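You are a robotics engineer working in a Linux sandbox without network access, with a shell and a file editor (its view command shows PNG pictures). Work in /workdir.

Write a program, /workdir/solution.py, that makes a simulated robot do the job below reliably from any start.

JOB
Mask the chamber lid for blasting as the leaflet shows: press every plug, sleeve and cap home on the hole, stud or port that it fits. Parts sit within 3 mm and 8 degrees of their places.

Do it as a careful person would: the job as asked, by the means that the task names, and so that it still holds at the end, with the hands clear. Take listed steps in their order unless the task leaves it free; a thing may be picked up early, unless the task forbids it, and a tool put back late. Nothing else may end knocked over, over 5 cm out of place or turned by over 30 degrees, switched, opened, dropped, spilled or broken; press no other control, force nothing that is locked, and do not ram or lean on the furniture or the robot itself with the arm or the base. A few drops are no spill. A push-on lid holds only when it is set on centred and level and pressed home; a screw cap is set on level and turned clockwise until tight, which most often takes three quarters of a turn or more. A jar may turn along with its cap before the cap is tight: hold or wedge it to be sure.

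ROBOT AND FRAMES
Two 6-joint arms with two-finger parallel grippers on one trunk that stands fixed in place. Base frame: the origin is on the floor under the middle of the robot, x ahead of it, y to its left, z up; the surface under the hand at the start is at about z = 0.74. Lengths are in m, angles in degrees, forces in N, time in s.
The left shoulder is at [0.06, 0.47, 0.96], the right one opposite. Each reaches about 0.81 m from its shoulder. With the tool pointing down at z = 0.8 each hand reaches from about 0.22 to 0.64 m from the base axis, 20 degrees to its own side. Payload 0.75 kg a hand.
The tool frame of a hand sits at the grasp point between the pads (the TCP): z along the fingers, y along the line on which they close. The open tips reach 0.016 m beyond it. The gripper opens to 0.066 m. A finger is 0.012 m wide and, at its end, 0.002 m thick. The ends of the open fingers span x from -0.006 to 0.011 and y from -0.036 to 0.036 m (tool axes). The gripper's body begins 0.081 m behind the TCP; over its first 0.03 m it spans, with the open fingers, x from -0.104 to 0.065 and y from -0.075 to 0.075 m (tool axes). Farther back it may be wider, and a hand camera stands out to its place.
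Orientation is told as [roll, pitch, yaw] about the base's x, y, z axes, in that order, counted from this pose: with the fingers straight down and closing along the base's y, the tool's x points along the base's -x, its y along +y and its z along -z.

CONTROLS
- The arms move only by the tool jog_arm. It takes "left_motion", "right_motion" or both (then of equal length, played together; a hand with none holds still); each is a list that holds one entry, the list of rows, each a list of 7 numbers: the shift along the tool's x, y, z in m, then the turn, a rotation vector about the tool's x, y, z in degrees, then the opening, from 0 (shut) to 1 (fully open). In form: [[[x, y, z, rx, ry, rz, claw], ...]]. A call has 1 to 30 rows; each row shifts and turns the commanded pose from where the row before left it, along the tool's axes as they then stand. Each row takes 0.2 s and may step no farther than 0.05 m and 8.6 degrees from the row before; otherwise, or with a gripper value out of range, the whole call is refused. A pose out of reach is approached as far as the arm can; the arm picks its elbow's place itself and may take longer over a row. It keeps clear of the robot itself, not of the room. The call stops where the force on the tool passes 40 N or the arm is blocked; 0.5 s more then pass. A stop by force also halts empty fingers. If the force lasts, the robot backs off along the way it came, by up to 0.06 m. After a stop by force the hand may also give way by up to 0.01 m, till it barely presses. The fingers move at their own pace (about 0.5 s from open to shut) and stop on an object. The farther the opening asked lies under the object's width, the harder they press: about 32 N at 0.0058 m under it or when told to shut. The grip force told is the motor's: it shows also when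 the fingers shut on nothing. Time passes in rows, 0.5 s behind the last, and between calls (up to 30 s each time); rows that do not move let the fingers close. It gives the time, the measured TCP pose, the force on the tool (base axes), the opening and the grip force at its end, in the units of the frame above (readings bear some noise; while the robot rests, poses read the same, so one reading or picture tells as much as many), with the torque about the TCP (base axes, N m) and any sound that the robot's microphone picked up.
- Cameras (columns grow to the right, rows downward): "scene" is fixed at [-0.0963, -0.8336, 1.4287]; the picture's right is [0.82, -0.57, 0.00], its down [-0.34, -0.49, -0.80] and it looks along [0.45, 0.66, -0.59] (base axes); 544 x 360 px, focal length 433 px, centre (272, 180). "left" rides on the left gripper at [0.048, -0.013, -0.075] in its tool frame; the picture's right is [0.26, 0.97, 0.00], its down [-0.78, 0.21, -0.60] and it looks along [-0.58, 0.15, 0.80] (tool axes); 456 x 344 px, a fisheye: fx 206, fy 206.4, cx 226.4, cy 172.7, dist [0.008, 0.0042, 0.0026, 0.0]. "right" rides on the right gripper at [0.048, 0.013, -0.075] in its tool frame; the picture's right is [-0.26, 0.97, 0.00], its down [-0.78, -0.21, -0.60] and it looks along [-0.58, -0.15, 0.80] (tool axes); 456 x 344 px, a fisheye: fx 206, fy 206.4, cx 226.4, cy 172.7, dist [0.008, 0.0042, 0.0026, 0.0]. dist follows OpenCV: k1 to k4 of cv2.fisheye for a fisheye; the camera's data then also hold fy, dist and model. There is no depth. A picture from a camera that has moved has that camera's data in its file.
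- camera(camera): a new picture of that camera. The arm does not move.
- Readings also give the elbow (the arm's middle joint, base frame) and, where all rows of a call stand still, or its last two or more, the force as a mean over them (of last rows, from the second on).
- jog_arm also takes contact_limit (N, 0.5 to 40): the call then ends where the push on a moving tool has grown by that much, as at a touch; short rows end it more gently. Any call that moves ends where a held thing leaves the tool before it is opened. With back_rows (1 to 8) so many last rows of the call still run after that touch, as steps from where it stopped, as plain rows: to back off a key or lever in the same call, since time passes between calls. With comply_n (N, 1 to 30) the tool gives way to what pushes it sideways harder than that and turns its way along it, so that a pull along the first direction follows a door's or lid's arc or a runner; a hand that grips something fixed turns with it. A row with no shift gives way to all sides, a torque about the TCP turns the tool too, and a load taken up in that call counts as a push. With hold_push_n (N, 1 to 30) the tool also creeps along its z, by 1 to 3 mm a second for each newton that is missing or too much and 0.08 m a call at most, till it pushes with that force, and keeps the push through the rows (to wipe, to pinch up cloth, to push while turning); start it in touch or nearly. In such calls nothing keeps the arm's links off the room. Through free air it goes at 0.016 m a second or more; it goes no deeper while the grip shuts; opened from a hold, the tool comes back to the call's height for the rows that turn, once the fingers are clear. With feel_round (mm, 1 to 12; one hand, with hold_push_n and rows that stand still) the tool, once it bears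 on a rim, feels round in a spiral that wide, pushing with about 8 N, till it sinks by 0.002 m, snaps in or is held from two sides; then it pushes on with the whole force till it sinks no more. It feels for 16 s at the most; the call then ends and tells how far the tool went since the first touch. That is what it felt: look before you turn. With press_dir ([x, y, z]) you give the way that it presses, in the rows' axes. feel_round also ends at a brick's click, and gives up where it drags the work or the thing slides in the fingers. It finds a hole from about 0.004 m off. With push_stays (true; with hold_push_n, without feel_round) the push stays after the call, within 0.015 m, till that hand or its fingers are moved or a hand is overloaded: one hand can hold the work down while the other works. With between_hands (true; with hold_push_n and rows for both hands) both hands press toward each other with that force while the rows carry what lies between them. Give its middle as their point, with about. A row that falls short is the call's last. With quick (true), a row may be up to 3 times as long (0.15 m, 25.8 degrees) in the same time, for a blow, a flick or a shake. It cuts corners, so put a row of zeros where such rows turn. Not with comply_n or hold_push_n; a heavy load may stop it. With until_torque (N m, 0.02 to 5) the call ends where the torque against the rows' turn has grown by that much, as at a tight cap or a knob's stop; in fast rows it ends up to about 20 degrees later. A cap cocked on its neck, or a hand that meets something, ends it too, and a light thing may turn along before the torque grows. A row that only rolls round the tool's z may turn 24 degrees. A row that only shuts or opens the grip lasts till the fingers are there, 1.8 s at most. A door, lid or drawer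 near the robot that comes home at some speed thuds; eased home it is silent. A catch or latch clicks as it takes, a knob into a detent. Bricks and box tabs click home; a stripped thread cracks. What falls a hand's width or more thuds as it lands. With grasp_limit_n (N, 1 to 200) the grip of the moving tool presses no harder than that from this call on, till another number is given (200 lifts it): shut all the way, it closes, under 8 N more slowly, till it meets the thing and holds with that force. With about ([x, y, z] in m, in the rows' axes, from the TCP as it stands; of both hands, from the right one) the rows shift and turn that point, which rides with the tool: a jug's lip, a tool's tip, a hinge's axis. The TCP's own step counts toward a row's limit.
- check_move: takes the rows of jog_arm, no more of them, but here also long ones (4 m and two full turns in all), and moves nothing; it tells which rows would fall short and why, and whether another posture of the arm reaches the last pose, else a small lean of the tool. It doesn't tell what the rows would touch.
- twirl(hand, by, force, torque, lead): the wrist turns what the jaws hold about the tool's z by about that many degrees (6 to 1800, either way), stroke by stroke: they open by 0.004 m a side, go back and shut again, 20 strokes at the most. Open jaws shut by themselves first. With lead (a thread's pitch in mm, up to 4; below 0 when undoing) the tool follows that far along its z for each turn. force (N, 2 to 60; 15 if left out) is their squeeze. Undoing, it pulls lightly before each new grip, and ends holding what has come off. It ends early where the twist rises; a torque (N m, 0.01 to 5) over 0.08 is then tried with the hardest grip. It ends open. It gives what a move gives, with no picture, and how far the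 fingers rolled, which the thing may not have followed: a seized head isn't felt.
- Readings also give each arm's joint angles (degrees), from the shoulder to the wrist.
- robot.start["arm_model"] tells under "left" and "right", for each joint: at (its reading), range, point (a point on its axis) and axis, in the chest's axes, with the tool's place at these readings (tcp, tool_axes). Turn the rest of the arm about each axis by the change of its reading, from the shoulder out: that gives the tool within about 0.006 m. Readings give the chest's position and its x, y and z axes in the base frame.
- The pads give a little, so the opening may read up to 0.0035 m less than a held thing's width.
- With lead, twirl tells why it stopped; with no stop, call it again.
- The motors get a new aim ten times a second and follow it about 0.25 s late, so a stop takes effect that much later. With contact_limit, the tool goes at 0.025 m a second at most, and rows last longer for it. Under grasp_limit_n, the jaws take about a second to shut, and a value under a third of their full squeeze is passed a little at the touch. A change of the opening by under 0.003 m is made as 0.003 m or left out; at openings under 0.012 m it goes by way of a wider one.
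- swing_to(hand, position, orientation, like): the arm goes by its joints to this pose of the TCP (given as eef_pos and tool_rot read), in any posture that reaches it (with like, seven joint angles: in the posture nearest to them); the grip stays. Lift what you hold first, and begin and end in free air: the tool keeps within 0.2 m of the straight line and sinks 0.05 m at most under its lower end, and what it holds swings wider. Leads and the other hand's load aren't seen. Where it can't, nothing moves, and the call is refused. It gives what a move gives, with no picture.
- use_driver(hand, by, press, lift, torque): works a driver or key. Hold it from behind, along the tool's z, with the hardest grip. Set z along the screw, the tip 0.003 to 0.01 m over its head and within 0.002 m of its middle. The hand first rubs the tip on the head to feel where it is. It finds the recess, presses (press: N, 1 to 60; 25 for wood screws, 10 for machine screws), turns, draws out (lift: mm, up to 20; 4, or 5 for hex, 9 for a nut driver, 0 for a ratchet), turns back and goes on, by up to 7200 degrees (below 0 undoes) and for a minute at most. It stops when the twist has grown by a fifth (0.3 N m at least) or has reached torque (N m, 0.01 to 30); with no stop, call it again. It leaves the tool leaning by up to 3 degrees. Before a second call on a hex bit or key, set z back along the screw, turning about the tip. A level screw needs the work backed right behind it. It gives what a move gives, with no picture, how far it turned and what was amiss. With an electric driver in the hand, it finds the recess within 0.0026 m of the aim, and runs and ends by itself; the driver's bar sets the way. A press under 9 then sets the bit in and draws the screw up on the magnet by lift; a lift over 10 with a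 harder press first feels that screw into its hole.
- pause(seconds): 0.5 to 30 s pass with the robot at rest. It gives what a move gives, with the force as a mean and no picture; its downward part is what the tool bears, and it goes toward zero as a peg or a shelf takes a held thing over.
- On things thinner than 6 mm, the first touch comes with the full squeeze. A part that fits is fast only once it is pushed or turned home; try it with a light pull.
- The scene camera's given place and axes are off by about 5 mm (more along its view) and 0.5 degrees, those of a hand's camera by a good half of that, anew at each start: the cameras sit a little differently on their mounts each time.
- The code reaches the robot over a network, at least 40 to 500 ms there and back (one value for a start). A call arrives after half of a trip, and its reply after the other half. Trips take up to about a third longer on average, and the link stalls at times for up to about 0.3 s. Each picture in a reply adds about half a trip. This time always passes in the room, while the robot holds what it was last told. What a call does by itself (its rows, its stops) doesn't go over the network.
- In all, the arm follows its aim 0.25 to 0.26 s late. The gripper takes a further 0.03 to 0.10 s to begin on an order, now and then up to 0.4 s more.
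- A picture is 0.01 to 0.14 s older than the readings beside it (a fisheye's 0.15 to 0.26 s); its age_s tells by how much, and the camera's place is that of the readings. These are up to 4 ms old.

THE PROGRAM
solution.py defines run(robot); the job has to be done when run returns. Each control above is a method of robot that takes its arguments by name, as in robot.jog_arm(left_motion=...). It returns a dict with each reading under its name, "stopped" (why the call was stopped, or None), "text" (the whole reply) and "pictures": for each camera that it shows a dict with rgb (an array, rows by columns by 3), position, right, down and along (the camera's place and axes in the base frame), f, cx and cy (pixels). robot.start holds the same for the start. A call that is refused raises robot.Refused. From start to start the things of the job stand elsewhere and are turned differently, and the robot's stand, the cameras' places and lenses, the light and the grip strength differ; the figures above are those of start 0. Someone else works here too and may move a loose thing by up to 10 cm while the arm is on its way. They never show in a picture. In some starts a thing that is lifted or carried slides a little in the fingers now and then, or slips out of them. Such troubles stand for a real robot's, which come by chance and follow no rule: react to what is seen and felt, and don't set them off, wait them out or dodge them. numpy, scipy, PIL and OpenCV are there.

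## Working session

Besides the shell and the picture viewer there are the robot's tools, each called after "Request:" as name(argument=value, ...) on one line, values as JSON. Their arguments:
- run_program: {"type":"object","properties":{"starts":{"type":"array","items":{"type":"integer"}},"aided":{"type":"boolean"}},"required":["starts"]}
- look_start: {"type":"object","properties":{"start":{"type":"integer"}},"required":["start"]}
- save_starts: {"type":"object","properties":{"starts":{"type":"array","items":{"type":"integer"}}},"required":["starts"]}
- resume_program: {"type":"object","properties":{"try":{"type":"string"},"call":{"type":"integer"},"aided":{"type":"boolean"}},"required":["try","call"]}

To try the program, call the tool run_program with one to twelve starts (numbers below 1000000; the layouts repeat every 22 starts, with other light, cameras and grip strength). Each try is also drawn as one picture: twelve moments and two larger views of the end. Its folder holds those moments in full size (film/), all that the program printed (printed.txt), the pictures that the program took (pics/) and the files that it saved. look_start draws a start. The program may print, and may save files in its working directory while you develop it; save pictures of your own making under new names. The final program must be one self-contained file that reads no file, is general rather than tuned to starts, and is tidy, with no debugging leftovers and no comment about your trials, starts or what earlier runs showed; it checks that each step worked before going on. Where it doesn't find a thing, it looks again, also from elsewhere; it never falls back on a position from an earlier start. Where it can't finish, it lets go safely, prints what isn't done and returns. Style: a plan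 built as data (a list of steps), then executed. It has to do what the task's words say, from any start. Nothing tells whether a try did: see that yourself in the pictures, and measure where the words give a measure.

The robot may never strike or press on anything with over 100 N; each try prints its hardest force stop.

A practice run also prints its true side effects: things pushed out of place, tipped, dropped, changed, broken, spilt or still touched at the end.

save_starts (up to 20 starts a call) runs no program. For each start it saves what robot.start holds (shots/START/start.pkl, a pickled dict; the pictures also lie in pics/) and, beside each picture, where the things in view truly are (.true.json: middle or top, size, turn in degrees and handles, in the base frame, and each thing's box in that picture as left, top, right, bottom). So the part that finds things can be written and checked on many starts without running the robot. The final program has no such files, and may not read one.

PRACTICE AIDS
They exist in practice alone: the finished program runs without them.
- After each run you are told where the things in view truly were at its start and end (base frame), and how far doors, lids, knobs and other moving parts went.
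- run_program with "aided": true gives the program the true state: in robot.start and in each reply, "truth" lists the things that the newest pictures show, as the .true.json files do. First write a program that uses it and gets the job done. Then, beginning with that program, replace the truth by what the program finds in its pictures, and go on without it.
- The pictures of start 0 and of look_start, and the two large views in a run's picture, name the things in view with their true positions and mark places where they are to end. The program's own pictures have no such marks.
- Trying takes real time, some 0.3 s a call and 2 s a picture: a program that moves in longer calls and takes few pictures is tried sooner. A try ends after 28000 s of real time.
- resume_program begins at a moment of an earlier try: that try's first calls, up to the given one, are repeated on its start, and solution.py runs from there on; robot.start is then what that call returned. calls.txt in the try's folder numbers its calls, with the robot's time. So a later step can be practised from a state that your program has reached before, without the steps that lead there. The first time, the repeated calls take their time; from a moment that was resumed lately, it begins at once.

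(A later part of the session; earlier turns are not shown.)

```bash
cd /workdir && cat src/45_world.py src/50_planner.py src/60_survey.py
```

```text
# ---------------------------------------------------------------- what lies on the bench

WORK_HALF_WIDTH = 0.56
SAME_PART = 14 * MM
END_FOR_END = frame(rot(np.pi * EY), 2 * SLEEVE.middle)
LID_MARKS = plate_marks(LID_HALF, LID_HEIGHT, 0.028)
WALL_MARKS = np.array([(x, y, height, weight / 80) for y in np.linspace(-0.18, 0.18, 40)
                       for x, height, weight in ((-0.008, 0, -1), (-0.02, 0, -1), (0, 0.012, 1), (0, 0.03, 1))])


@dataclass(eq=False)
class Part:
    """A loose part. `distance` is that of the nearest view of it, `hole` the seat that it stands in, if any.

    `hollow` is the evidence that a sleeve's open end is the one that its frame takes for it.
    """
    kind: Kind
    pose: np.ndarray
    distance: float
    hole: Seat = None
    hollow: float = 0.0
    failures: int = 0

    @property
    def middle(self):
        return apply(self.pose, self.kind.middle)

    def move(self, pose):
        """Takes a newly measured frame; a sleeve keeps what is known of its ends."""
        if self.kind is SLEEVE and pose[:3, 2] @ self.pose[:3, 2] < 0:
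            pose = pose @ END_FOR_END
        self.pose = pose


def cover(picture, kind, poses, slack):
    """For each pose, how well the part's silhouette covers its colour (1 at best) when slid by up to `slack`."""
    middle = apply(poses[0], kind.middle)
    scale = picture.focal[0] / picture.range_to(middle)
    margin, size = int(slack * scale) + 1, int(1.25 * np.linalg.norm(kind.half) * scale) + 4
    corner = picture.project(middle).round() - size
    pixels = corner + np.moveaxis(np.mgrid[-margin:2 * size + margin, -margin:2 * size + margin][::-1], 0, -1)
    seen = picture.shows(pixels)
    colour = (picture.sample(picture.score(kind.colour), pixels) * seen).astype(np.float32)
    found = []
    for pose in poses:
        mask = np.zeros((2 * size, 2 * size), np.uint8)
        for piece in kind.pieces:
            corners = (16 * (picture.project(apply(pose, piece)) - corner)).astype(np.int32)
            cv2.fillConvexPoly(mask, cv2.convexHull(corners), 1, shift=4)
        halo = cv2.dilate(mask, np.ones((3, 3)), iterations=int(4 * MM * scale) + 1).astype(np.float32)
        both, own, near = (cv2.matchTemplate(image.astype(np.float32), shape.astype(np.float32), cv2.TM_CCORR)
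                           for image, shape in ((colour, mask), (seen, mask), (colour, halo)))
        scores = both / np.maximum(own + near - both, 0.4 * mask.sum() + 1)
        row, column = np.unravel_index(scores.argmax(), scores.shape)
        found.append((float(scores.max()), picture.project(middle) + (column - margin, row - margin)))
    return found


def fit_lying(picture, kind, guess, reaches):
    """Fits a part that rests on something level; gives its frame and how well it agrees, from 0 to 1."""
    spread = spread_about(guess, frame(None, apply(guess, kind.middle)), (1, 1, 12), (6, 6, 1))
    pose, share = fit_part([picture], kind, guess, spread, reaches)
    return pose, min(share + 0.15, cover(picture, kind, [pose], 0)[0][0])


def recognise(picture, kind, pixel, level):
    """Tries every way for a part to lie at this pixel; gives the best frame and how well it agrees."""
    poses = []
    for rest in kind.rests:
        height = apply(kind.resting(rest, 0, np.zeros(3)), kind.middle)[2]
        place = picture.on_level(pixel, level + height) - height * EZ
        turns = (0,) if kind.round and rest[1] % 180 == 0 else range(0, 360, 15)
        poses += [kind.resting(rest, turn * DEG, place) for turn in turns]
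    fits = []
    for (_, centre), pose in sorted(zip(cover(picture, kind, poses, 7 * MM), poses), key=lambda item: -item[0][0])[:3]:
        middle = apply(pose, kind.middle)
        fits.append(fit_lying(picture, kind, shifted(pose, picture.on_level(centre, middle[2]) - middle), (4, 3, 2, 2)))
    return max(fits, key=lambda item: item[1])


class World:
    """All that is known of the lid, the things that stand round it and the loose parts."""

    def __init__(self, lid, leaflet):
        self.calibration = Calibration(lid)
        self.seats = lid_seats()
        self.leaflet = leaflet
        self.wall = []
        self.bars = []
        self.parts = []

    @property
    def lid(self):
        return self.calibration.lid()

    def fixtures(self):
        return [leaflet_solid(self.leaflet), *self.wall, *lid_solids(self.lid, self.seats),
                *(post(bar, *half, 0, BAR_HEIGHT) for bar, half in self.bars)]

    def space(self, without=None):
        loose = [solid for part in self.parts if part is not without for solid in piece_solids(part.kind, part.pose)]
        return Space([BENCH, *self.fixtures(), *loose])

    def read_lid(self, arm, picture):
        """Improves the calibration by this picture; gives the lid's frame as the picture shows it, or None."""
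        guess, spread = self.calibration.expect(arm.side, arm.q)
        doubt = np.sqrt(np.trace(spread[3:, 3:]) + 0.01 * np.trace(spread[:3, :3]))
        reaches = (14, 10, 7, 5, 3, 2)[0 if doubt > 12 * MM else 1 if doubt > 2 * MM else 3:]
        if doubt > 12 * MM:
            turns = rotvec(self.lid[:3, :3])[2] + np.arange(-10, 11, 2) * DEG
            foot, _ = spot([picture], LID_MARKS, self.lid[:2, 3], (0.06, 0.06), turns, 0.003)
            guess = inverse(picture.pose) @ shifted(foot, LID_HEIGHT * EZ)
        edges = lid_edges(self.seats)
        clear = ~Space(lid_solids(np.eye(4), self.seats)[2:]).blocks(inverse(guess)[:3, 3], edges[0], -1 * MM)
        T, information, share = fit_lid(picture, [column[clear] for column in edges], guess, 4 * spread, reaches)
        if share < (0.42 if doubt > 4 * MM else 0.3):
            return None
        self.calibration.add(arm.side, arm.q, T, information)
        picture.pose = self.calibration.camera(arm.side, arm.q)
        return picture.pose @ T

    def read_fixtures(self, pictures):
        """Finds the leaflet, the wall and the two bars."""
        turn = rotvec(self.lid[:3, :3])[2]
        self.leaflet, _ = spot(pictures, leaflet_marks(), self.leaflet[:2, 3], (0.06, 0.08),
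                               turn + np.arange(-16, 17) * DEG, 0.003)
        wall, score = spot(pictures, WALL_MARKS, apply(self.lid, [0.33, 0.25, 0])[:2], (0.17, 0),
                           turn + np.arange(-10, 11) * DEG)
        self.wall = [post(wall @ frame(None, 0.1 * EX), 0.105, 1.5, 0, 0.6)] * (score > 0.9)
        for half, sense in zip(BARS_HALF, (1, -1)):
            bar, score = spot(pictures, plate_marks(half, BAR_HEIGHT, 0.012), apply(self.lid, [-0.05, sense * 0.31, 0])[:2],
                              (0.16, 0.14), np.arange(-90, 90, 2) * DEG, 0.002)
            self.bars += [(bar, half)] * (score > 1.1)

    def read_parts(self, picture, kinds=KINDS, level=BENCH_Z):
        """Adds the parts that this picture shows on the bench, refits those that it shows better, drops those gone."""
        fixtures, eye = Space(self.fixtures()), picture.pose[:3, 3]
        for kind in kinds:
            for part in [part for part in self.parts if part.kind is kind and not part.hole]:
                core = part.middle + 0.4 * (apply(part.pose, kind.points[::7]) - part.middle)
                pixels = picture.project(core)
                if (picture.range_to(part.middle) < 0.3 and picture.shows(pixels).all()
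                        and not self.space(part).blocks(eye, part.middle, 3 * MM)
                        and picture.sample(picture.score(kind.colour), pixels[None]).max() < 0.3):
                    self.parts.remove(part)
            pixels = np.argwhere((picture.score(kind.colour) > 0.5) & (picture.hidden == 0))[:, ::-1]
            places = picture.on_level(pixels, level + 6 * MM)
            near = (picture.range_to(places) < 0.42) & (abs(apply(inverse(self.lid), places)[:, 1]) < WORK_HALF_WIDTH)
            pixels = pixels[near][~fixtures.blocks(eye, places[near], 1.5 * MM)]
            mask = np.zeros_like(picture.hidden)
            mask[pixels[:, 1], pixels[:, 0]] = 1
            _, _, stats, centres = cv2.connectedComponentsWithStats(cv2.morphologyEx(mask, cv2.MORPH_OPEN, np.ones((3, 3))))
            for count, centre in zip(stats[1:, cv2.CC_STAT_AREA], centres[1:]):
                place = picture.on_level(centre, level + 8 * MM)
                area = count * (picture.range_to(place) / picture.focal[0]) ** 2
                small, middling, large = np.sort(2 * kind.half)
                if 0.3 * small * middling < area < 2.6 * middling * large:
                    self._take_in(picture, kind, centre, place, level)

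    def _take_in(self, picture, kind, pixel, place, level):
        distance = picture.range_to(place)
        same = [part for part in self.parts if part.kind is kind]
        if any(np.linalg.norm(part.middle - place) < SAME_PART and part.distance < distance for part in same):
            return
        pose, quality = recognise(picture, kind, pixel, level)
        if quality > 0.62:
            found = Part(kind, pose, distance + 0.5 * max(0.85 - quality, 0))
            twins = [part for part in same if np.linalg.norm(part.middle - found.middle) < SAME_PART]
            if not twins:
                self.parts.append(found)
            elif found.distance < twins[0].distance:
                twins[0].move(pose)
                twins[0].distance = found.distance


# ---------------------------------------------------------------- choosing grips and regrasps

JAW_SLACK = 10 * MM
HOVER = 35 * MM
SNUG = 3 * MM
HOP_COST = 2.0


@dataclass(eq=False)
class Grips:
    """Ways to hold a part: the tool's frames in the part's, the widths between the pads, and the drawbacks."""
    frames: np.ndarray
    widths: np.ndarray
    costs: np.ndarray


@functools.cache
def grips_for(kind):
    """Grips across the part's last piece that keep the pads off its flange, and end to end on long round parts."""
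    found, half = [], kind.pieces[-1].max(0)
    flange = Space(piece_solids(kind, np.eye(4))[1:2]) if len(kind.pieces) > 1 else None

    def pads(depth):
        return TOOL_DOWN @ frame(None, [-PAD_MIDDLE, 0, depth - FINGER_TIP])

    for spin, width in ((0, 2 * half[1]), (90 * DEG, 2 * half[0]))[:1 if kind.round else 2]:
        for pitch, (depth, cost) in itertools.product(np.arange(-150, 151, 5) * DEG, ((5 * MM, 0), (2.5 * MM, 0.25))):
            G = shifted(spun(EZ, spin) @ spun(EY, pitch) @ pads(depth), kind.hold * EZ)
            if flange is None or flange.distance(apply(G, finger_skins(width)[:4])).min() > 0.4 * MM:
                found.append((G, width, cost + 0.25 * (pitch > 0) + 0.6 * (abs(pitch) > 60 * DEG and depth < 4 * MM)))
    if kind.round and kind.half[2] > kind.half[0]:
        for sense, (depth, cost) in itertools.product((1, -1), ((4 * MM, 2.5), (2 * MM, 3.5))):
            found.append((shifted(spun(EX, sense * 90 * DEG) @ pads(depth), kind.middle), 2 * kind.half[2], cost))
    return Grips(*(np.array(column) for column in zip(*found)))


def strain(q):
    """How awkward these joint angles are: near the end of the reach, near a straight wrist or near a limit."""
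    return ((np.maximum(80 * DEG - q[..., 2], 0) / (50 * DEG)) ** 2
            + (np.maximum(32 * DEG - q[..., 4], 0) / (16 * DEG)) ** 2
            + (np.maximum(abs(q[..., 3::2]) - 135 * DEG, 0) ** 2).sum(-1) / (25 * DEG) ** 2)


class Station:
    """A place where a part rests or is to rest, with all the frames of the part that will do as well."""

    def __init__(self, kind, pose, seat=None, cost=0.0, skews=(0,)):
        self.kind, self.pose, self.seat, self.cost = kind, pose, seat, cost
        self.up = pose[:3, 2] if seat else EZ
        turns = spun(EZ, np.arange(0, 360, 10 if kind.round else 180) * DEG)
        pivot = frame(None, apply(pose, kind.hold * EZ))
        self.frames = np.vstack([pivot @ spun(EZ, skew * DEG) @ inverse(pivot) @ pose @ turns for skew in skews])
        self.drawbacks = np.repeat([(skew / 16) ** 2 for skew in skews], len(turns))

    def holds(self, arm, space, grips, wanted=True):
        """For each wanted grip, the cost of the best way to have it here (or inf), and the part's frame then."""
        tools = self.frames @ grips.frames[:, None]
        lean = np.arccos(np.clip(-tools[..., 2, 2], -1, 1))
        slope = np.arcsin(np.minimum(abs(tools[..., :3, 1] @ self.up), 1))
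        g, f = np.nonzero((lean < 66 * DEG) & (slope < 23 * DEG) & np.reshape(wanted, (-1, 1)))
        q = arm.joints(tools[g, f])
        above = arm.joints(hover_over(tools[g, f], self.up))
        reached = abs(above - q).max(1) < 45 * DEG
        g, f, q = g[reached], f[reached], q[reached]
        gap = np.zeros(len(g))
        for width in np.unique(grips.widths):
            same = grips.widths[g] == width
            gap[same] = space.arm_gap(arm.side, q[same] + arm.offsets, width + JAW_SLACK, SNUG)
        costs = np.full(lean.shape, np.inf)
        costs[g, f] = np.where(gap > 0, (lean[g, f] / (55 * DEG)) ** 2 + (slope[g, f] / (14 * DEG)) ** 2 + strain(q)
                               + (1 - gap / SNUG) ** 2 + self.drawbacks[f], np.inf)
        return costs.min(1), self.frames[costs.argmin(1)]


def hover_over(tools, up):
    """Tool frames above these, and drawn back a little along the fingers."""
    return shifted(tools, HOVER * up - 0.01 * (tools[..., :3, 2] - (tools[..., :3, 2] @ up)[..., None] * up))


@dataclass
class Hop:
    """One arm takes the part, in one grip, from `pose` to a station."""
    side: str
    grip: np.ndarray
    width: float
    pose: np.ndarray
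    target: Station


def find_route(arms, space, start, goal, stops):
    """The cheapest chain of hops from one station to another by way of any of the stops, and its cost."""
    grips, stations = grips_for(start.kind), [start, goal, *stops]
    tables = [[station.holds(arms[side], space, grips) for side in SIDES] for station in stations]
    costs = np.array([[cost for cost, _ in table] for table in tables])
    both = (costs[:, None] + costs[None] + grips.costs).reshape(len(stations), len(stations), -1)
    hop_costs = both.min(2) + HOP_COST + [station.cost for station in stations]
    totals, before = dijkstra(hop_costs, indices=0, return_predecessors=True)
    route, at = [], 1
    while before[at] >= 0:
        side, g = np.unravel_index(both[before[at], at].argmin(), costs.shape[1:])
        route.insert(0, Hop(SIDES[side], grips.frames[g], grips.widths[g], tables[before[at]][side][1][g], stations[at]))
        at = before[at]
    return route, totals[1]


# ---------------------------------------------------------------- looking round

class Trouble(Exception):
    """A step did not work."""


class Lookout:
    """Moves the hands' cameras round the bench and keeps the world up to date."""

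    def __init__(self, robot):
        self.robot = robot
        self.pictures = [Picture(data, (0.5 if name == "scene" else 4) * DEG)
                         for name, data in robot.start["pictures"].items()]
        turns = np.arange(-24, 25, 2) * DEG
        foot, _ = spot(self.pictures, LID_MARKS, (0.5, 0), (0.25, 0.5), turns)
        leaflet, _ = spot(self.pictures, leaflet_marks(), foot[:2, 3] + (0.15, 0), (0.15, 0.55), turns)
        self.world = World(shifted(foot, LID_HEIGHT * EZ), leaflet)
        self.arms = {side: Arm(robot, side, self.world.calibration) for side in SIDES}

    def use(self, side):
        """Parks the other arm and gives this one."""
        for arm in self.arms.values():
            if arm.side != side and abs(arm.q - PARKED).max() > 5 * DEG:
                arm.go(PARKED, self.world.space())
        return self.arms[side]

    def view(self, target, distances, dislike, sides=SIDES):
        """Takes a picture of a point from the viewpoint that is least awkward and least disliked."""
        space, options = self.world.space(), []
        for side, (rank, distance) in itertools.product(sides, enumerate(distances)):
            arm = self.arms[side]
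            q, ways, costs = arm.viewpoints(space, target, distance)
            costs += rank + dislike(q, ways) + 0.15 * np.linalg.norm(q - arm.q, axis=1)
            options += [(costs[k], side, q[k]) for k in np.argsort(costs)[:3]]
        for _, side, q in sorted(options, key=lambda option: option[0])[:4]:
            arm = self.use(side)
            arm.claw = 1.0
            if arm.go(q, space, still=1):
                return arm, arm.look()
        return None, None

    def calibrate(self, side):
        """Looks at the lid in postures as different as may be, which shows how the arm truly stands."""
        postures, taken = [], []

        def sameness(q, ways):
            apart = [np.linalg.norm((q - other)[:, 3:] * [1, 1.5, 0.5], axis=1) for other in postures]
            return 4 * np.exp(-np.min(apart, 0) / (40 * DEG)) if apart else 3 * (1 - ways[:, 2])

        for _ in range(12):
            distances = (0.19, 0.24, 0.3, 0.36) if taken else (0.26, 0.32, 0.38)
            arm, picture = self.view(self.world.lid[:3, 3], distances, sameness, [side])
            if arm is None:
                break
            postures.append(arm.q)
            if self.world.read_lid(arm, picture) is not None:
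                taken.append((arm.q, picture))
            if len(taken) == 6:
                break
        for q, picture in taken:
            picture.pose = self.world.calibration.camera(side, q)
            self.pictures.append(picture)
        return len(taken) > 2

    def sweep(self, side=None):
        """Yields new pictures of those parts of the bench that the pictures so far show badly."""
        world, given_up = self.world, []
        grid = apply(world.lid, [(x, y, 8 * MM - LID_HEIGHT) for x in np.arange(-0.24, 0.25, 0.03)
                                 for y in np.arange(-0.51, 0.52, 0.03)])
        fixtures = Space(world.fixtures())
        grid = grid[(fixtures.distance(grid) > 8 * MM) & (grid[:, 0] > 0.22) & (grid[:, 0] < 0.76)]
        grid = grid[~fixtures.blocks(grid + 0.4 * EZ, grid)]
        if side:
            grid = grid[(grid[:, 1] - world.lid[1, 3] / 2) * np.sign(SHOULDER[side][1]) > 0]
        while True:
            unseen = np.ones(len(grid), bool)
            for picture in self.pictures:
                around = picture.project(grid[:, None] + circle(0.02, 4))
                unseen &= ~((picture.range_to(grid) < 0.33) & picture.shows(around).all(1) & (picture.doubt < DEG)
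                            & ~fixtures.blocks(picture.pose[:3, 3], grid, 4 * MM))
            for place in given_up:
                unseen &= np.linalg.norm(grid - place, axis=1) > 0.08
            if unseen.sum() < 3:
                return
            left = grid[unseen]
            target = left[np.exp(-((left[:, None] - left) ** 2).sum(2) / 0.12 ** 2).sum(1).argmax()]
            given_up.append(target)
            arm, picture = self.view(target, (0.22, 0.29), lambda q, ways: 3 * (1 - ways[:, 2]), [side] if side else SIDES)
            if arm:
                self.pictures.append(picture)
                yield picture

    def survey(self):
        for side in SIDES:
            self.calibrate(side)
            list(self.sweep(side))
        list(self.sweep())
        self.world.read_fixtures(self.pictures)
        for picture in self.pictures[3:]:
            self.world.read_parts(picture)
```

```bash
cd /workdir && cat exbase.py ex8.py dev.py t11.py t7.py ex6.py tools.py
```

```text
import pickle, time, traceback
class Rec:
    def __init__(s,robot):
        s.robot=robot; s.start=robot.start; s.Refused=robot.Refused; s.log=[]; s.last=robot.start; s.arms={}; s.tag=''; s.truth=robot.start.get('truth')
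    def __getattr__(s,name):
        def call(**k):
            r=getattr(s.robot,name)(**k)
            if name=='camera':
                c=k['camera']; s.truth=r.get('truth')
                s.log.append(dict(kind='cam',h=c,tag=s.tag,pic=r['pictures'][c],truth=r.get('truth'),r={a:b for a,b in s.last.items() if a not in('pictures','truth','text','arm_model')},q={h:a.q.copy() for h,a in s.arms.items()},x=next(iter(s.arms.values())).calibration.x.copy() if s.arms else None))
            else:
                s.last=r; h=k.get('hand') or ('left' if 'left_motion' in k else 'right')
                s.log.append(dict(kind=name,h=h,tag=s.tag,k=k,aim=s.arms[h].aim.copy() if s.arms else None,r={a:b for a,b in r.items() if a not in('pictures','truth')}))
                if r['stopped']: say('STOPPED',s.tag,r['stopped'])
                if 'out of reach' in r['text']: say('REACH',s.tag,[l for l in r['text'].split('\n') if 'out of reach' in l][0][50:])
            return r
        return call
    def save(s): pickle.dump(s.log,open('log.pkl','wb')); open('say.txt','w').write('\n'.join(SAID)+'\n')
SAID=[]
def say(*a): SAID.append(' '.join(str(x) for x in a))
def run(robot):
    rb=Rec(robot); np.set_printoptions(linewidth=200,suppress=True)
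    try: main(rb)
    finally: rb.save()

def main(rb):
    t=time.process_time(); J=Lookout(rb); rb.arms=J.arms; rl=J.world.read_lid
    def read_lid(a,p):
        L=rl(a,p); rb.log[-1]['tag']='lid' if L is not None else 'badlid'; return L
    J.world.read_lid=read_lid
    J.survey(); w=J.world
    pickle.dump(dict(x=w.calibration.x,leaflet=w.leaflet,wall=w.wall,bars=w.bars,parts=[(p.kind.name,p.pose,p.distance) for p in w.parts],start=rb.start['pictures']),open('world.pkl','wb'))
    say('cpu',time.process_time()-t,len(w.parts),len(w.bars),len(w.wall),[l['tag'] for l in rb.log if l['kind']=='cam'])
import glob,pickle,sys,json,time
for _f in sorted(glob.glob('/workdir/src/*.py')): exec(compile(open(_f).read(),_f,'exec'))
from tools import *
np.set_printoptions(linewidth=200,suppress=True)
def load(run): return pickle.load(open(run+'/log.pkl','rb'))
def cams(run): return [l for l in load(run) if l['kind']=='cam']
def tread(h,r): return frame(Rotation.from_euler('xyz',r[h+'_tool_rot'],degrees=True).as_matrix(),r[h+"_eef_pos"])@TOOL_DOWN
def dots(p,uv,s=2,im=None,col=(0,0,255),r=1):
    if im is None: im=cv2.resize(p.rgb[...,::-1],None,fx=s,fy=s,interpolation=cv2.INTER_CUBIC)
    for u in uv:
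        if abs(u).max()<2000: cv2.circle(im,(int((u[0]*s+(s-1)/2)*16),int((u[1]*s+(s-1)/2)*16)),int(16*r),col,-1,cv2.LINE_AA,4)
    return im
def pic_of(l,x=None):
    p=Picture(l['pic']); cal=Calibration(np.eye(4)); cal.x=l['x'] if x is None else x
    if l['h']!='scene': p.tool=cal.tool(l['h'],l['q'][l['h']]); p.pose=p.tool@cal.mount(l["h"]); p.hide(apply(p.tool,finger_skins(l["r"][l["h"]+"_opening"])))
    return p
def crop(p,P,half=45,s=4,uv=None):
    u=p.project(np.array(P)[None])[0]; M=np.array([[s,0,s*(half-u[0])],[0,s,s*(half-u[1])]],float)
    im=cv2.warpAffine(p.rgb[...,::-1],M,(2*half*s,2*half*s),flags=cv2.INTER_CUBIC)
    for k,W in enumerate(uv or []):
        for w in W: cv2.circle(im,tuple(int(v*16) for v in M@[w[0],w[1],1]),16,[(0,0,255),(0,255,255),(255,0,255)][k],-1,cv2.LINE_AA,4)
    return im
def rect(p,T,xs,ys,s=10,grid=5):
    """picture resampled on plane z=0 of T; xs, ys ranges in mm; columns=x, rows=y"""
    X,Y=np.meshgrid(np.arange(xs[0],xs[1],1/s),np.arange(ys[0],ys[1],1/s)); P=apply(T,np.stack([X,Y,0*X],-1)*MM)
    uv=p.project(P).astype(np.float32); im=cv2.remap(p.rgb[...,::-1],uv[...,0],uv[...,1],cv2.INTER_CUBIC); return im
def ruled(im,xs,ys,s=10,grid=5):
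    im=im.copy(); o=im.copy()
    for v in range(-300,300,grid):
        if xs[0]<=v<xs[1]: u=int((v-xs[0])*s); cv2.line(o,(u,0),(u,9999),(0,200,0) if v else (0,0,255)); cv2.putText(im,str(v),(u+1,10),0,.35,(0,0,255));cv2.putText(o,str(v),(u+1,10),0,.35,(0,0,255))
        if ys[0]<=v<ys[1]: u=int((v-ys[0])*s); cv2.line(o,(0,u),(9999,u),(0,200,0) if v else (0,0,255)); cv2.putText(im,str(v),(0,u-1),0,.35,(0,0,255));cv2.putText(o,str(v),(0,u-1),0,.35,(0,0,255))
    return cv2.addWeighted(im,.55,o,.45,0)
NAME={'small masking plug':SMALL_PLUG,'large masking plug':LARGE_PLUG,'stud sleeve':SLEEVE,'slot plug':SLOT_PLUG,'wide port cap':WIDE_CAP,'narrow port cap':NARROW_CAP}
def truth_of(s):
    out=[]
    for f in glob.glob(f'/workdir/shots/*/pics/000_*.true.json'):
        if int(f.split('/')[3])%22==s%22:
            for t in json.load(open(f))['things']:
                if t['name'] in NAME and not any(o['name']==t['name'] and np.linalg.norm(np.subtract(o['centre'],t['centre']))<.008 for o in out): out.append(t)
    return out
def world_of(run):
    d=pickle.load(open(run+'/world.pkl','rb')); w=World(np.eye(4),d['leaflet']); w.calibration.x=d['x']; w.wall,w.bars=d['wall'],d['bars']
    w.parts=[Part(next(k for k in KINDS if k.name==n),P,ds) for n,P,ds in d['parts']]; return w
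def topview(w,pics,s=1000):
    X,Y=np.meshgrid(np.arange(.82,.18,-1/s),w.lid[1,3]+np.arange(.58,-.58,-1/s),indexing='ij'); G=np.stack([X,Y,0*X+.748],-1); tot=0; ws=1e-9; F=Space(w.fixtures())
    for p in pics:
        uv=p.project(G); wt=p.shows(uv)/p.range_to(G)**8*(1-.999*cv2.resize(F.blocks(p.pose[:3,3],G[::4,::4]).astype(np.float32),G.shape[1::-1])); tot=tot+wt[...,None]*p.sample(p.sharp,uv); ws=ws+wt
    im=np.ascontiguousarray((tot/ws[...,None]).astype(np.uint8)[...,::-1]); px=lambda P:np.c_[(Y[0,0]-P[:,1])*s,(X[0,0]-P[:,0])*s].astype(np.int32)
    for T,h,c in w.fixtures():
        B=apply(T,np.array(list(itertools.product((1,-1),repeat=3)))*h); cv2.polylines(im,[cv2.convexHull(px(B))],True,(255,0,255),1)
    for p in w.parts:
        for pc in p.kind.pieces: cv2.polylines(im,[cv2.convexHull(px(apply(p.pose,pc)))],True,(0,0,0) if p.kind.colour in('white','yellow') else (255,255,255),1)
    return im
from dev import *
ims=[]
for run in sys.argv[1:]:
    w=world_of(run); s=int(run.split('start')[1]); print(run,open(run+'/say.txt').read().strip().replace("'",'').replace(', ',' '))
    ims.append(topview(w,[pic_of(l,w.calibration.x) for l in cams(run)],650))
sheet(ims,'tmp/a.png',2)
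from dev import *
lay=pickle.load(open('tmp/layouts.pkl','rb'))
NAME={'small masking plug':SMALL_PLUG,'large masking plug':LARGE_PLUG,'stud sleeve':SLEEVE,'slot plug':SLOT_PLUG,'wide port cap':WIDE_CAP,'narrow port cap':NARROW_CAP}
class FA(Arm):
    def __init__(s,side,cal): s.side,s.calibration=side,cal
def spots(solids,lid,n):
    g=np.stack(np.meshgrid(np.arange(-.18,.2,.01),np.arange(-.45,.45,.01)),-1).reshape(-1,2); P=apply(lid,np.c_[g,np.full(len(g),-.03)])
    room=np.minimum(Space(solids).distance(P),.08); r=np.array([np.linalg.norm((P-SHOULDER[h])[:,:2],axis=1) for h in SIDES]); out=[]
    for k in range(n):
        for pen in (abs(r[0]-.42)*.15,abs(r[1]-.42)*.15,np.maximum(r.max(0)-.52,0)*.6):
            sc=room-pen-.03*np.linalg.norm(g,axis=1)
            for o in out: sc[np.linalg.norm((P-o)[:,:2],axis=1)<.06]=-1
            out.append(np.r_[P[sc.argmax(),:2],BENCH_Z])
    return out
def desc(h,arms):
    T=h.pose@h.grip; a=T[:3,2]; ln=np.arccos(-a[2])/DEG; beta=np.arctan2(-h.grip[0,2],-h.grip[2,2])/DEG
    return '%s%s%d(l%d)>%s'%(h.side[0].upper(),'e' if h.width>.025 and h.target.kind in(SMALL_PLUG,LARGE_PLUG,SLEEVE) else 'b',round(beta),round(ln),'st' if not h.target.seat else 'S' if h.target.seat.kind is h.target.kind else 'hole')
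for s in map(int,sys.argv[1:]):
    W,things=lay[s]; cal=Calibration(W); arms={h:FA(h,cal) for h in SIDES}; seats=lid_seats(); parts=[]; t0=time.time()
    for t in things:
        if t['name'] in NAME:
            k=NAME[t['name']]; parts.append((k,k.resting((0,t['tilt']),(t['yaw']-90*(k is SLOT_PLUG))*DEG,np.r_[t['centre'][:2],BENCH_Z])))
        if t['name']=='leaflet': leaf=frame(rot((t['yaw']+90)*DEG*EZ),np.r_[t['centre'][:2],BENCH_Z])
    fixed=leaflet_solids(leaf)+[post(W@frame(None,[-.106,y,-.036]),*h,0,BAR_HEIGHT) for y,h in zip((.275,-.265),BARS_HALF)]
    line=[];H=[]
    for seat in seats:
        k=seat.kind; best=None
        c=[p for p in parts if p[0] is k]
        if not c: continue
        p=min(c,key=lambda p:np.linalg.norm(p[1][:3,3]-(W@seat.home)[:3,3])); parts=[o for o in parts if o is not p]
        solids=fixed+lid_solids(W,seats)+[x for o in parts for x in piece_solids(*o)]; sp=Space(solids+[BENCH])
        start=Station(k,p[1],skews=(0,) if k in(WIDE_CAP,NARROW_CAP) else (0,-12,12,-24,24)); goal=Station(k,W@seat.home,seat)
        stops=[Station(k,W@x.home,x) for x in seats if k is SMALL_PLUG and x.kind is LARGE_PLUG]
        r,c=find_route(arms,sp,start,goal,stops)
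        if c>6:
            stops+=[Station(k,k.resting(rest,y*DEG,P)) for P in spots(solids,W,1) for rest in k.rests[:2 if k is SLOT_PLUG else 1] for y in range(0,360,30 if rest[1] else 360)]
            r,c=find_route(arms,sp,start,goal,stops)
        if c>11:
            m=apply(inverse(W)@p[1],k.middle); print('  HARD',s,k.name,seat.name,'%.1f'%c,'at',(m[:2]/MM).round(),'zyaw',round(np.arctan2(p[1][1,2],p[1][0,2])/DEG),'r',[round(float(np.linalg.norm((p[1][:3,3]-SHOULDER[h])[:2])),2) for h in SIDES],'start',[round(float(start.holds(arms[h],sp,grips_for(k))[0].min()),1) for h in SIDES],'goal',[round(float(goal.holds(arms[h],sp,grips_for(k))[0].min()),1) for h in SIDES],'near %.0f'%(Space(solids).distance(apply(p[1],k.points)).min()/MM),' '.join(desc(h,arms) for h in r))
        H.append(len(r)); line.append('%s %.1f %s'%(k.colour[0],c,' '.join(desc(h,arms) for h in r))); seat.filled=True
    print(s,'%.0fs'%(time.time()-t0),sum(H),H,' | '.join(line) if len(sys.argv)<4 else '')

TR=[(SMALL_PLUG,.535,.287,132,95.5),(SMALL_PLUG,.496,.356,71,95.5),(SMALL_PLUG,.272,.107,155,95.5),(SMALL_PLUG,.417,.427,110,95.5),(LARGE_PLUG,.423,-.268,-120,95.5),(LARGE_PLUG,.506,-.405,-110,95.5),(LARGE_PLUG,.345,-.132,-119,95.5),(SLEEVE,.479,.206,103,90),(SLEEVE,.274,.296,-97,90),(SLOT_PLUG,.27,-.325,63-90,106),(WIDE_CAP,.319,.039,0,0),(WIDE_CAP,.55,.025,0,0),(NARROW_CAP,.609,.121,0,0),(NARROW_CAP,.286,-.077,0,0)]
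def wr(a): return np.r_[a.reply[a.side+'_ft_force']].round(1)
def snd(a): return [l for l in a.reply['text'].split('\n') if 'sound' in l or 'heard' in l]
def held_fit(a,kind,H,p):
    g=a.pose@H; W,sh=fit_part([p],kind,g,spread_about(g,a.pose@frame(None,[PAD_MIDDLE,0,.011]),(2,6,2),(1.5,.4,1.5)))
    H2=inverse(a.pose)@W; print('  held',round(sh,2),'dpos',((apply(H2,kind.hold*EZ)-apply(H,kind.hold*EZ))/MM).round(2),'dturn',(np.cross(H[:3,2],H2[:3,2])/DEG).round(1),'y',round(apply(H2,kind.hold*EZ)[1]/MM,2)); return H2
def main(rb):
    A,cal,seats=setup(rb,6); W=cal.lid()
    parts={i:(k,k.resting((0,t),yaw*DEG,np.array([x,y,BENCH_Z]))) for i,(k,x,y,yaw,t) in enumerate(TR)}
    fixed=leaflet_solids(frame(rot(2*DEG*EZ),[.664,-.251,BENCH_Z]))+[post(W@frame(None,[-.106,y,-.036]),*h,0,BAR_HEIGHT) for y,h in zip((.275,-.265),BARS_HALF)]+[BENCH]
    for i,si in ((6,4),(0,2),(1,0),(8,7),(7,8),(9,9),(10,10)):
        kind,P=parts.pop(i); seat=seats[si]; sp=Space(fixed+lid_solids(W,seats)+[x for o in parts.values() for x in piece_solids(*o)]); rb.tag=kind.colour
        sk=(0,) if kind.half[0]>.015 else (0,-12,12,-24,24); goal=Station(kind,cal.lid()@seat.home,seat)
        route,c=find_route(A,sp,Station(kind,P,skews=sk),goal,[]); print(kind.name,c,len(route))
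        if not route: parts[i]=kind,P; continue
        h=route[0]; a=A[h.side]; a.claw=(h.width+JAW_SLACK)/FULL_OPENING
        print(' go',a.go(a.joints(hover_over(h.pose@h.grip,EZ)),sp,2))
        for up in (8,0):
            p=a.look(); mid=frame(None,apply(P,kind.middle)); P2,sh=fit_part([p],kind,P,spread_about(P,mid,(1,1,10),(5,5,.7)),(10,7,5,3,2,2))
            print(' fit',round(sh,2),((apply(P2,kind.middle)-mid[:3,3])/MM).round(1)); D=P2@inverse(P); 
            D=frame(turn_onto(P[:3,2],P2[:3,2])); D=shifted(D,apply(P2,kind.hold*EZ)-apply(D@P,kind.hold*EZ)); h.pose=D@h.pose; P=D@P
            T=shifted(h.pose@h.grip,up*MM*EZ); a.slide(T,still=1)
        tip=np.array([PAD_MIDDLE,0,.012]); n=len(rb.log); ok=a.settle(T,tip,np.eye(3)/MM); print(' settle',ok,len(rb.log)-n,((apply(a.pose,tip)-apply(T,tip))/MM).round(1))
        H=inverse(a.pose)@h.pose; a.set_jaws(0); print(' open',a.opening,h.width,a.reply[a.side+'_grasp_force'],snd(a))
        H=inverse(h.grip); a.slide(hover_over(T,EZ),still=1); H=held_fit(a,kind,H,a.look()); print(' open',a.opening)
        g=Grips(inverse(H)[None],np.array([h.width]),np.zeros(1)); c,F=goal.holds(a,sp,g); F=F[0]; up=goal.up; a.claw=0
        print(' goal cost',c,'go',a.go(a.joints(hover_over(F@inverse(H),up)),sp,2))
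        tol=(np.eye(3)-.7*np.outer(up,up))/(.5*MM); tipP=np.array([0,0,kind.points[:,2].min()])
        for d in (8,2):
            p=a.look(); L=lid_look(a,cal,seats,p); held_fit(a,kind,H,p); F2=L@seat.home; F=shifted(frame(turn_onto(F[:3,2],F2[:3,2]))@frame(F[:3,:3]),F2[:3,3])
            T=shifted(F@inverse(H),(kind.entry+d*MM)*up); a.slide(T,still=1)
        tip=apply(H,tipP); n=len(rb.log); ok=a.settle(T,tip,tol)
        def st(t): 
            E=inverse(F)@a.pose@H; print('  ',t,'tip',((apply(E,tipP)-tipP)/MM).round(1),'tilt',round(angle_between(E[:3,2],EZ)/DEG,1),'F',wr(a),a.opening,snd(a))
        st('settled %s %d'%(ok,len(rb.log)-n)); a.look()
        a.slide(shifted(T,-.007*up),False); st('in')
        a.slide(shifted(T,-(kind.entry+2*MM)*up),False); st('home'); a.look()
        pt=apply(H,kind.hold*EZ); q0=a.q
        K=np.array([60,245,245,40,100,30.]); u0=a.lag(a.q,np.zeros(6))
        for f in (8,12,16,20,24,28,31,34):
            tq=jacobian(a.side,a.q,pt)[:3].T@(f*up); aim=a.aim+(a.torques-tq)/K*.8
            if not a.play([aim+DEG*ROLL,aim],1): break
            st('F%d'%f)
            if snd(a): break
        a.look(); a.play([a.q-a.lag(a.q,np.zeros(6))],1); st('relaxed'); held_fit(a,kind,H,a.look())
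        a.set_jaws(h.width+JAW_SLACK); st('opened'); a.look(); a.slide(hover_over(a.pose,up),still=1); p=a.look(); seat.filled=True
        L=lid_look(a,cal,seats,p); g=L@seat.home; P2,sh=fit_part([p],kind,g,spread_about(g,g,(4,4,1),(.5,.5,4))); print(' final',round(sh,2),(untwist(inverse(g)@P2)*[57,57,57,1e3,1e3,1e3]).round(1))
        a.go(PARKED,sp)
import cv2, numpy as np, sys
def up(src, dst, box=None, s=3):
    im=cv2.imread(src)
    if box: im=im[box[1]:box[3], box[0]:box[2]]
    cv2.imwrite(dst, cv2.resize(im,None,fx=s,fy=s,interpolation=cv2.INTER_CUBIC))
def sheet(srcs,dst,cols=3,s=1.0,labels=None):
    ims=[cv2.imread(x) if isinstance(x,str) else x for x in srcs]
    ims=[cv2.resize(i,None,fx=s,fy=s,interpolation=cv2.INTER_CUBIC if s>1 else cv2.INTER_AREA) if s!=1 else i.copy() for i in ims]
    h=max(i.shape[0] for i in ims); w=max(i.shape[1] for i in ims)
    rows=(len(ims)+cols-1)//cols
    out=np.zeros((rows*h,cols*w,3),np.uint8)
    for k,i in enumerate(ims):
        if labels: cv2.putText(i,str(labels[k]),(3,14),0,0.5,(0,255,255),1)
        r,c=divmod(k,cols); out[r*h:r*h+i.shape[0],c*w:c*w+i.shape[1]]=i
    cv2.imwrite(dst,out)
COL=[(0,0,255),(0,160,0),(255,0,0),(0,160,200),(200,0,200),(160,160,0),(0,0,0)]
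def plot(Y,w=600,h=300,title='',grid=None,X=None):
    Y=np.array(Y,float); Y=Y.reshape(len(Y),-1); im=np.full((h,w,3),255,np.uint8); lo,hi=np.nanmin(Y),np.nanmax(Y); pad=(hi-lo)*.05+1e-9; lo-=pad; hi+=pad
    grid=grid or 10**np.floor(np.log10((hi-lo)/1.5)); y=lambda v:int((hi-v)/(hi-lo)*h)
    for g in np.arange(np.ceil(lo/grid)*grid,hi,grid): cv2.line(im,(0,y(g)),(w,y(g)),(220,220,220)); cv2.putText(im,'%g'%round(g,4),(0,y(g)),0,.35,(0,0,0))
    X=np.arange(len(Y)) if X is None else np.array(X,float); x=(30+(X-X.min())/(np.ptp(X)+1e-9)*(w-40)).astype(int)
    for k in range(Y.shape[1]):
        P=np.array([[a,y(v)] for a,v in zip(x,Y[:,k])],np.int32); cv2.polylines(im,[P],False,COL[k%7],1,cv2.LINE_AA)
        for p in P: cv2.circle(im,tuple(map(int,p)),2,COL[k%7],-1)
    cv2.putText(im,title,(40,14),0,.5,(0,0,0)); return im
```

```bash
cd /workdir && python t11.py runs/021_start0 runs/021_start1 runs/021_start2 runs/021_start3 runs/021_start5 runs/021_start7
```

```text
runs/021_start0 cpu 17.663089247 18 2 1 [lid lid lid lid lid lid       lid lid lid lid lid lid          ]
runs/021_start1 cpu 18.000100066999998 22 2 1 [lid lid lid lid lid lid       lid lid lid lid lid lid    ]
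runs/021_start2 cpu 16.026575273000002 17 2 1 [lid lid lid lid lid lid        lid lid lid lid lid lid    ]
runs/021_start3 cpu 14.714143222 21 2 1 [lid lid lid lid lid lid       lid lid lid lid lid lid     ]
runs/021_start5 cpu 17.896811889 20 2 1 [lid lid lid lid lid lid       lid lid lid lid lid lid      ]
runs/021_start7 cpu 18.11479641 20 2 1 [lid lid lid lid lid lid       lid lid lid lid lid lid      ]
```

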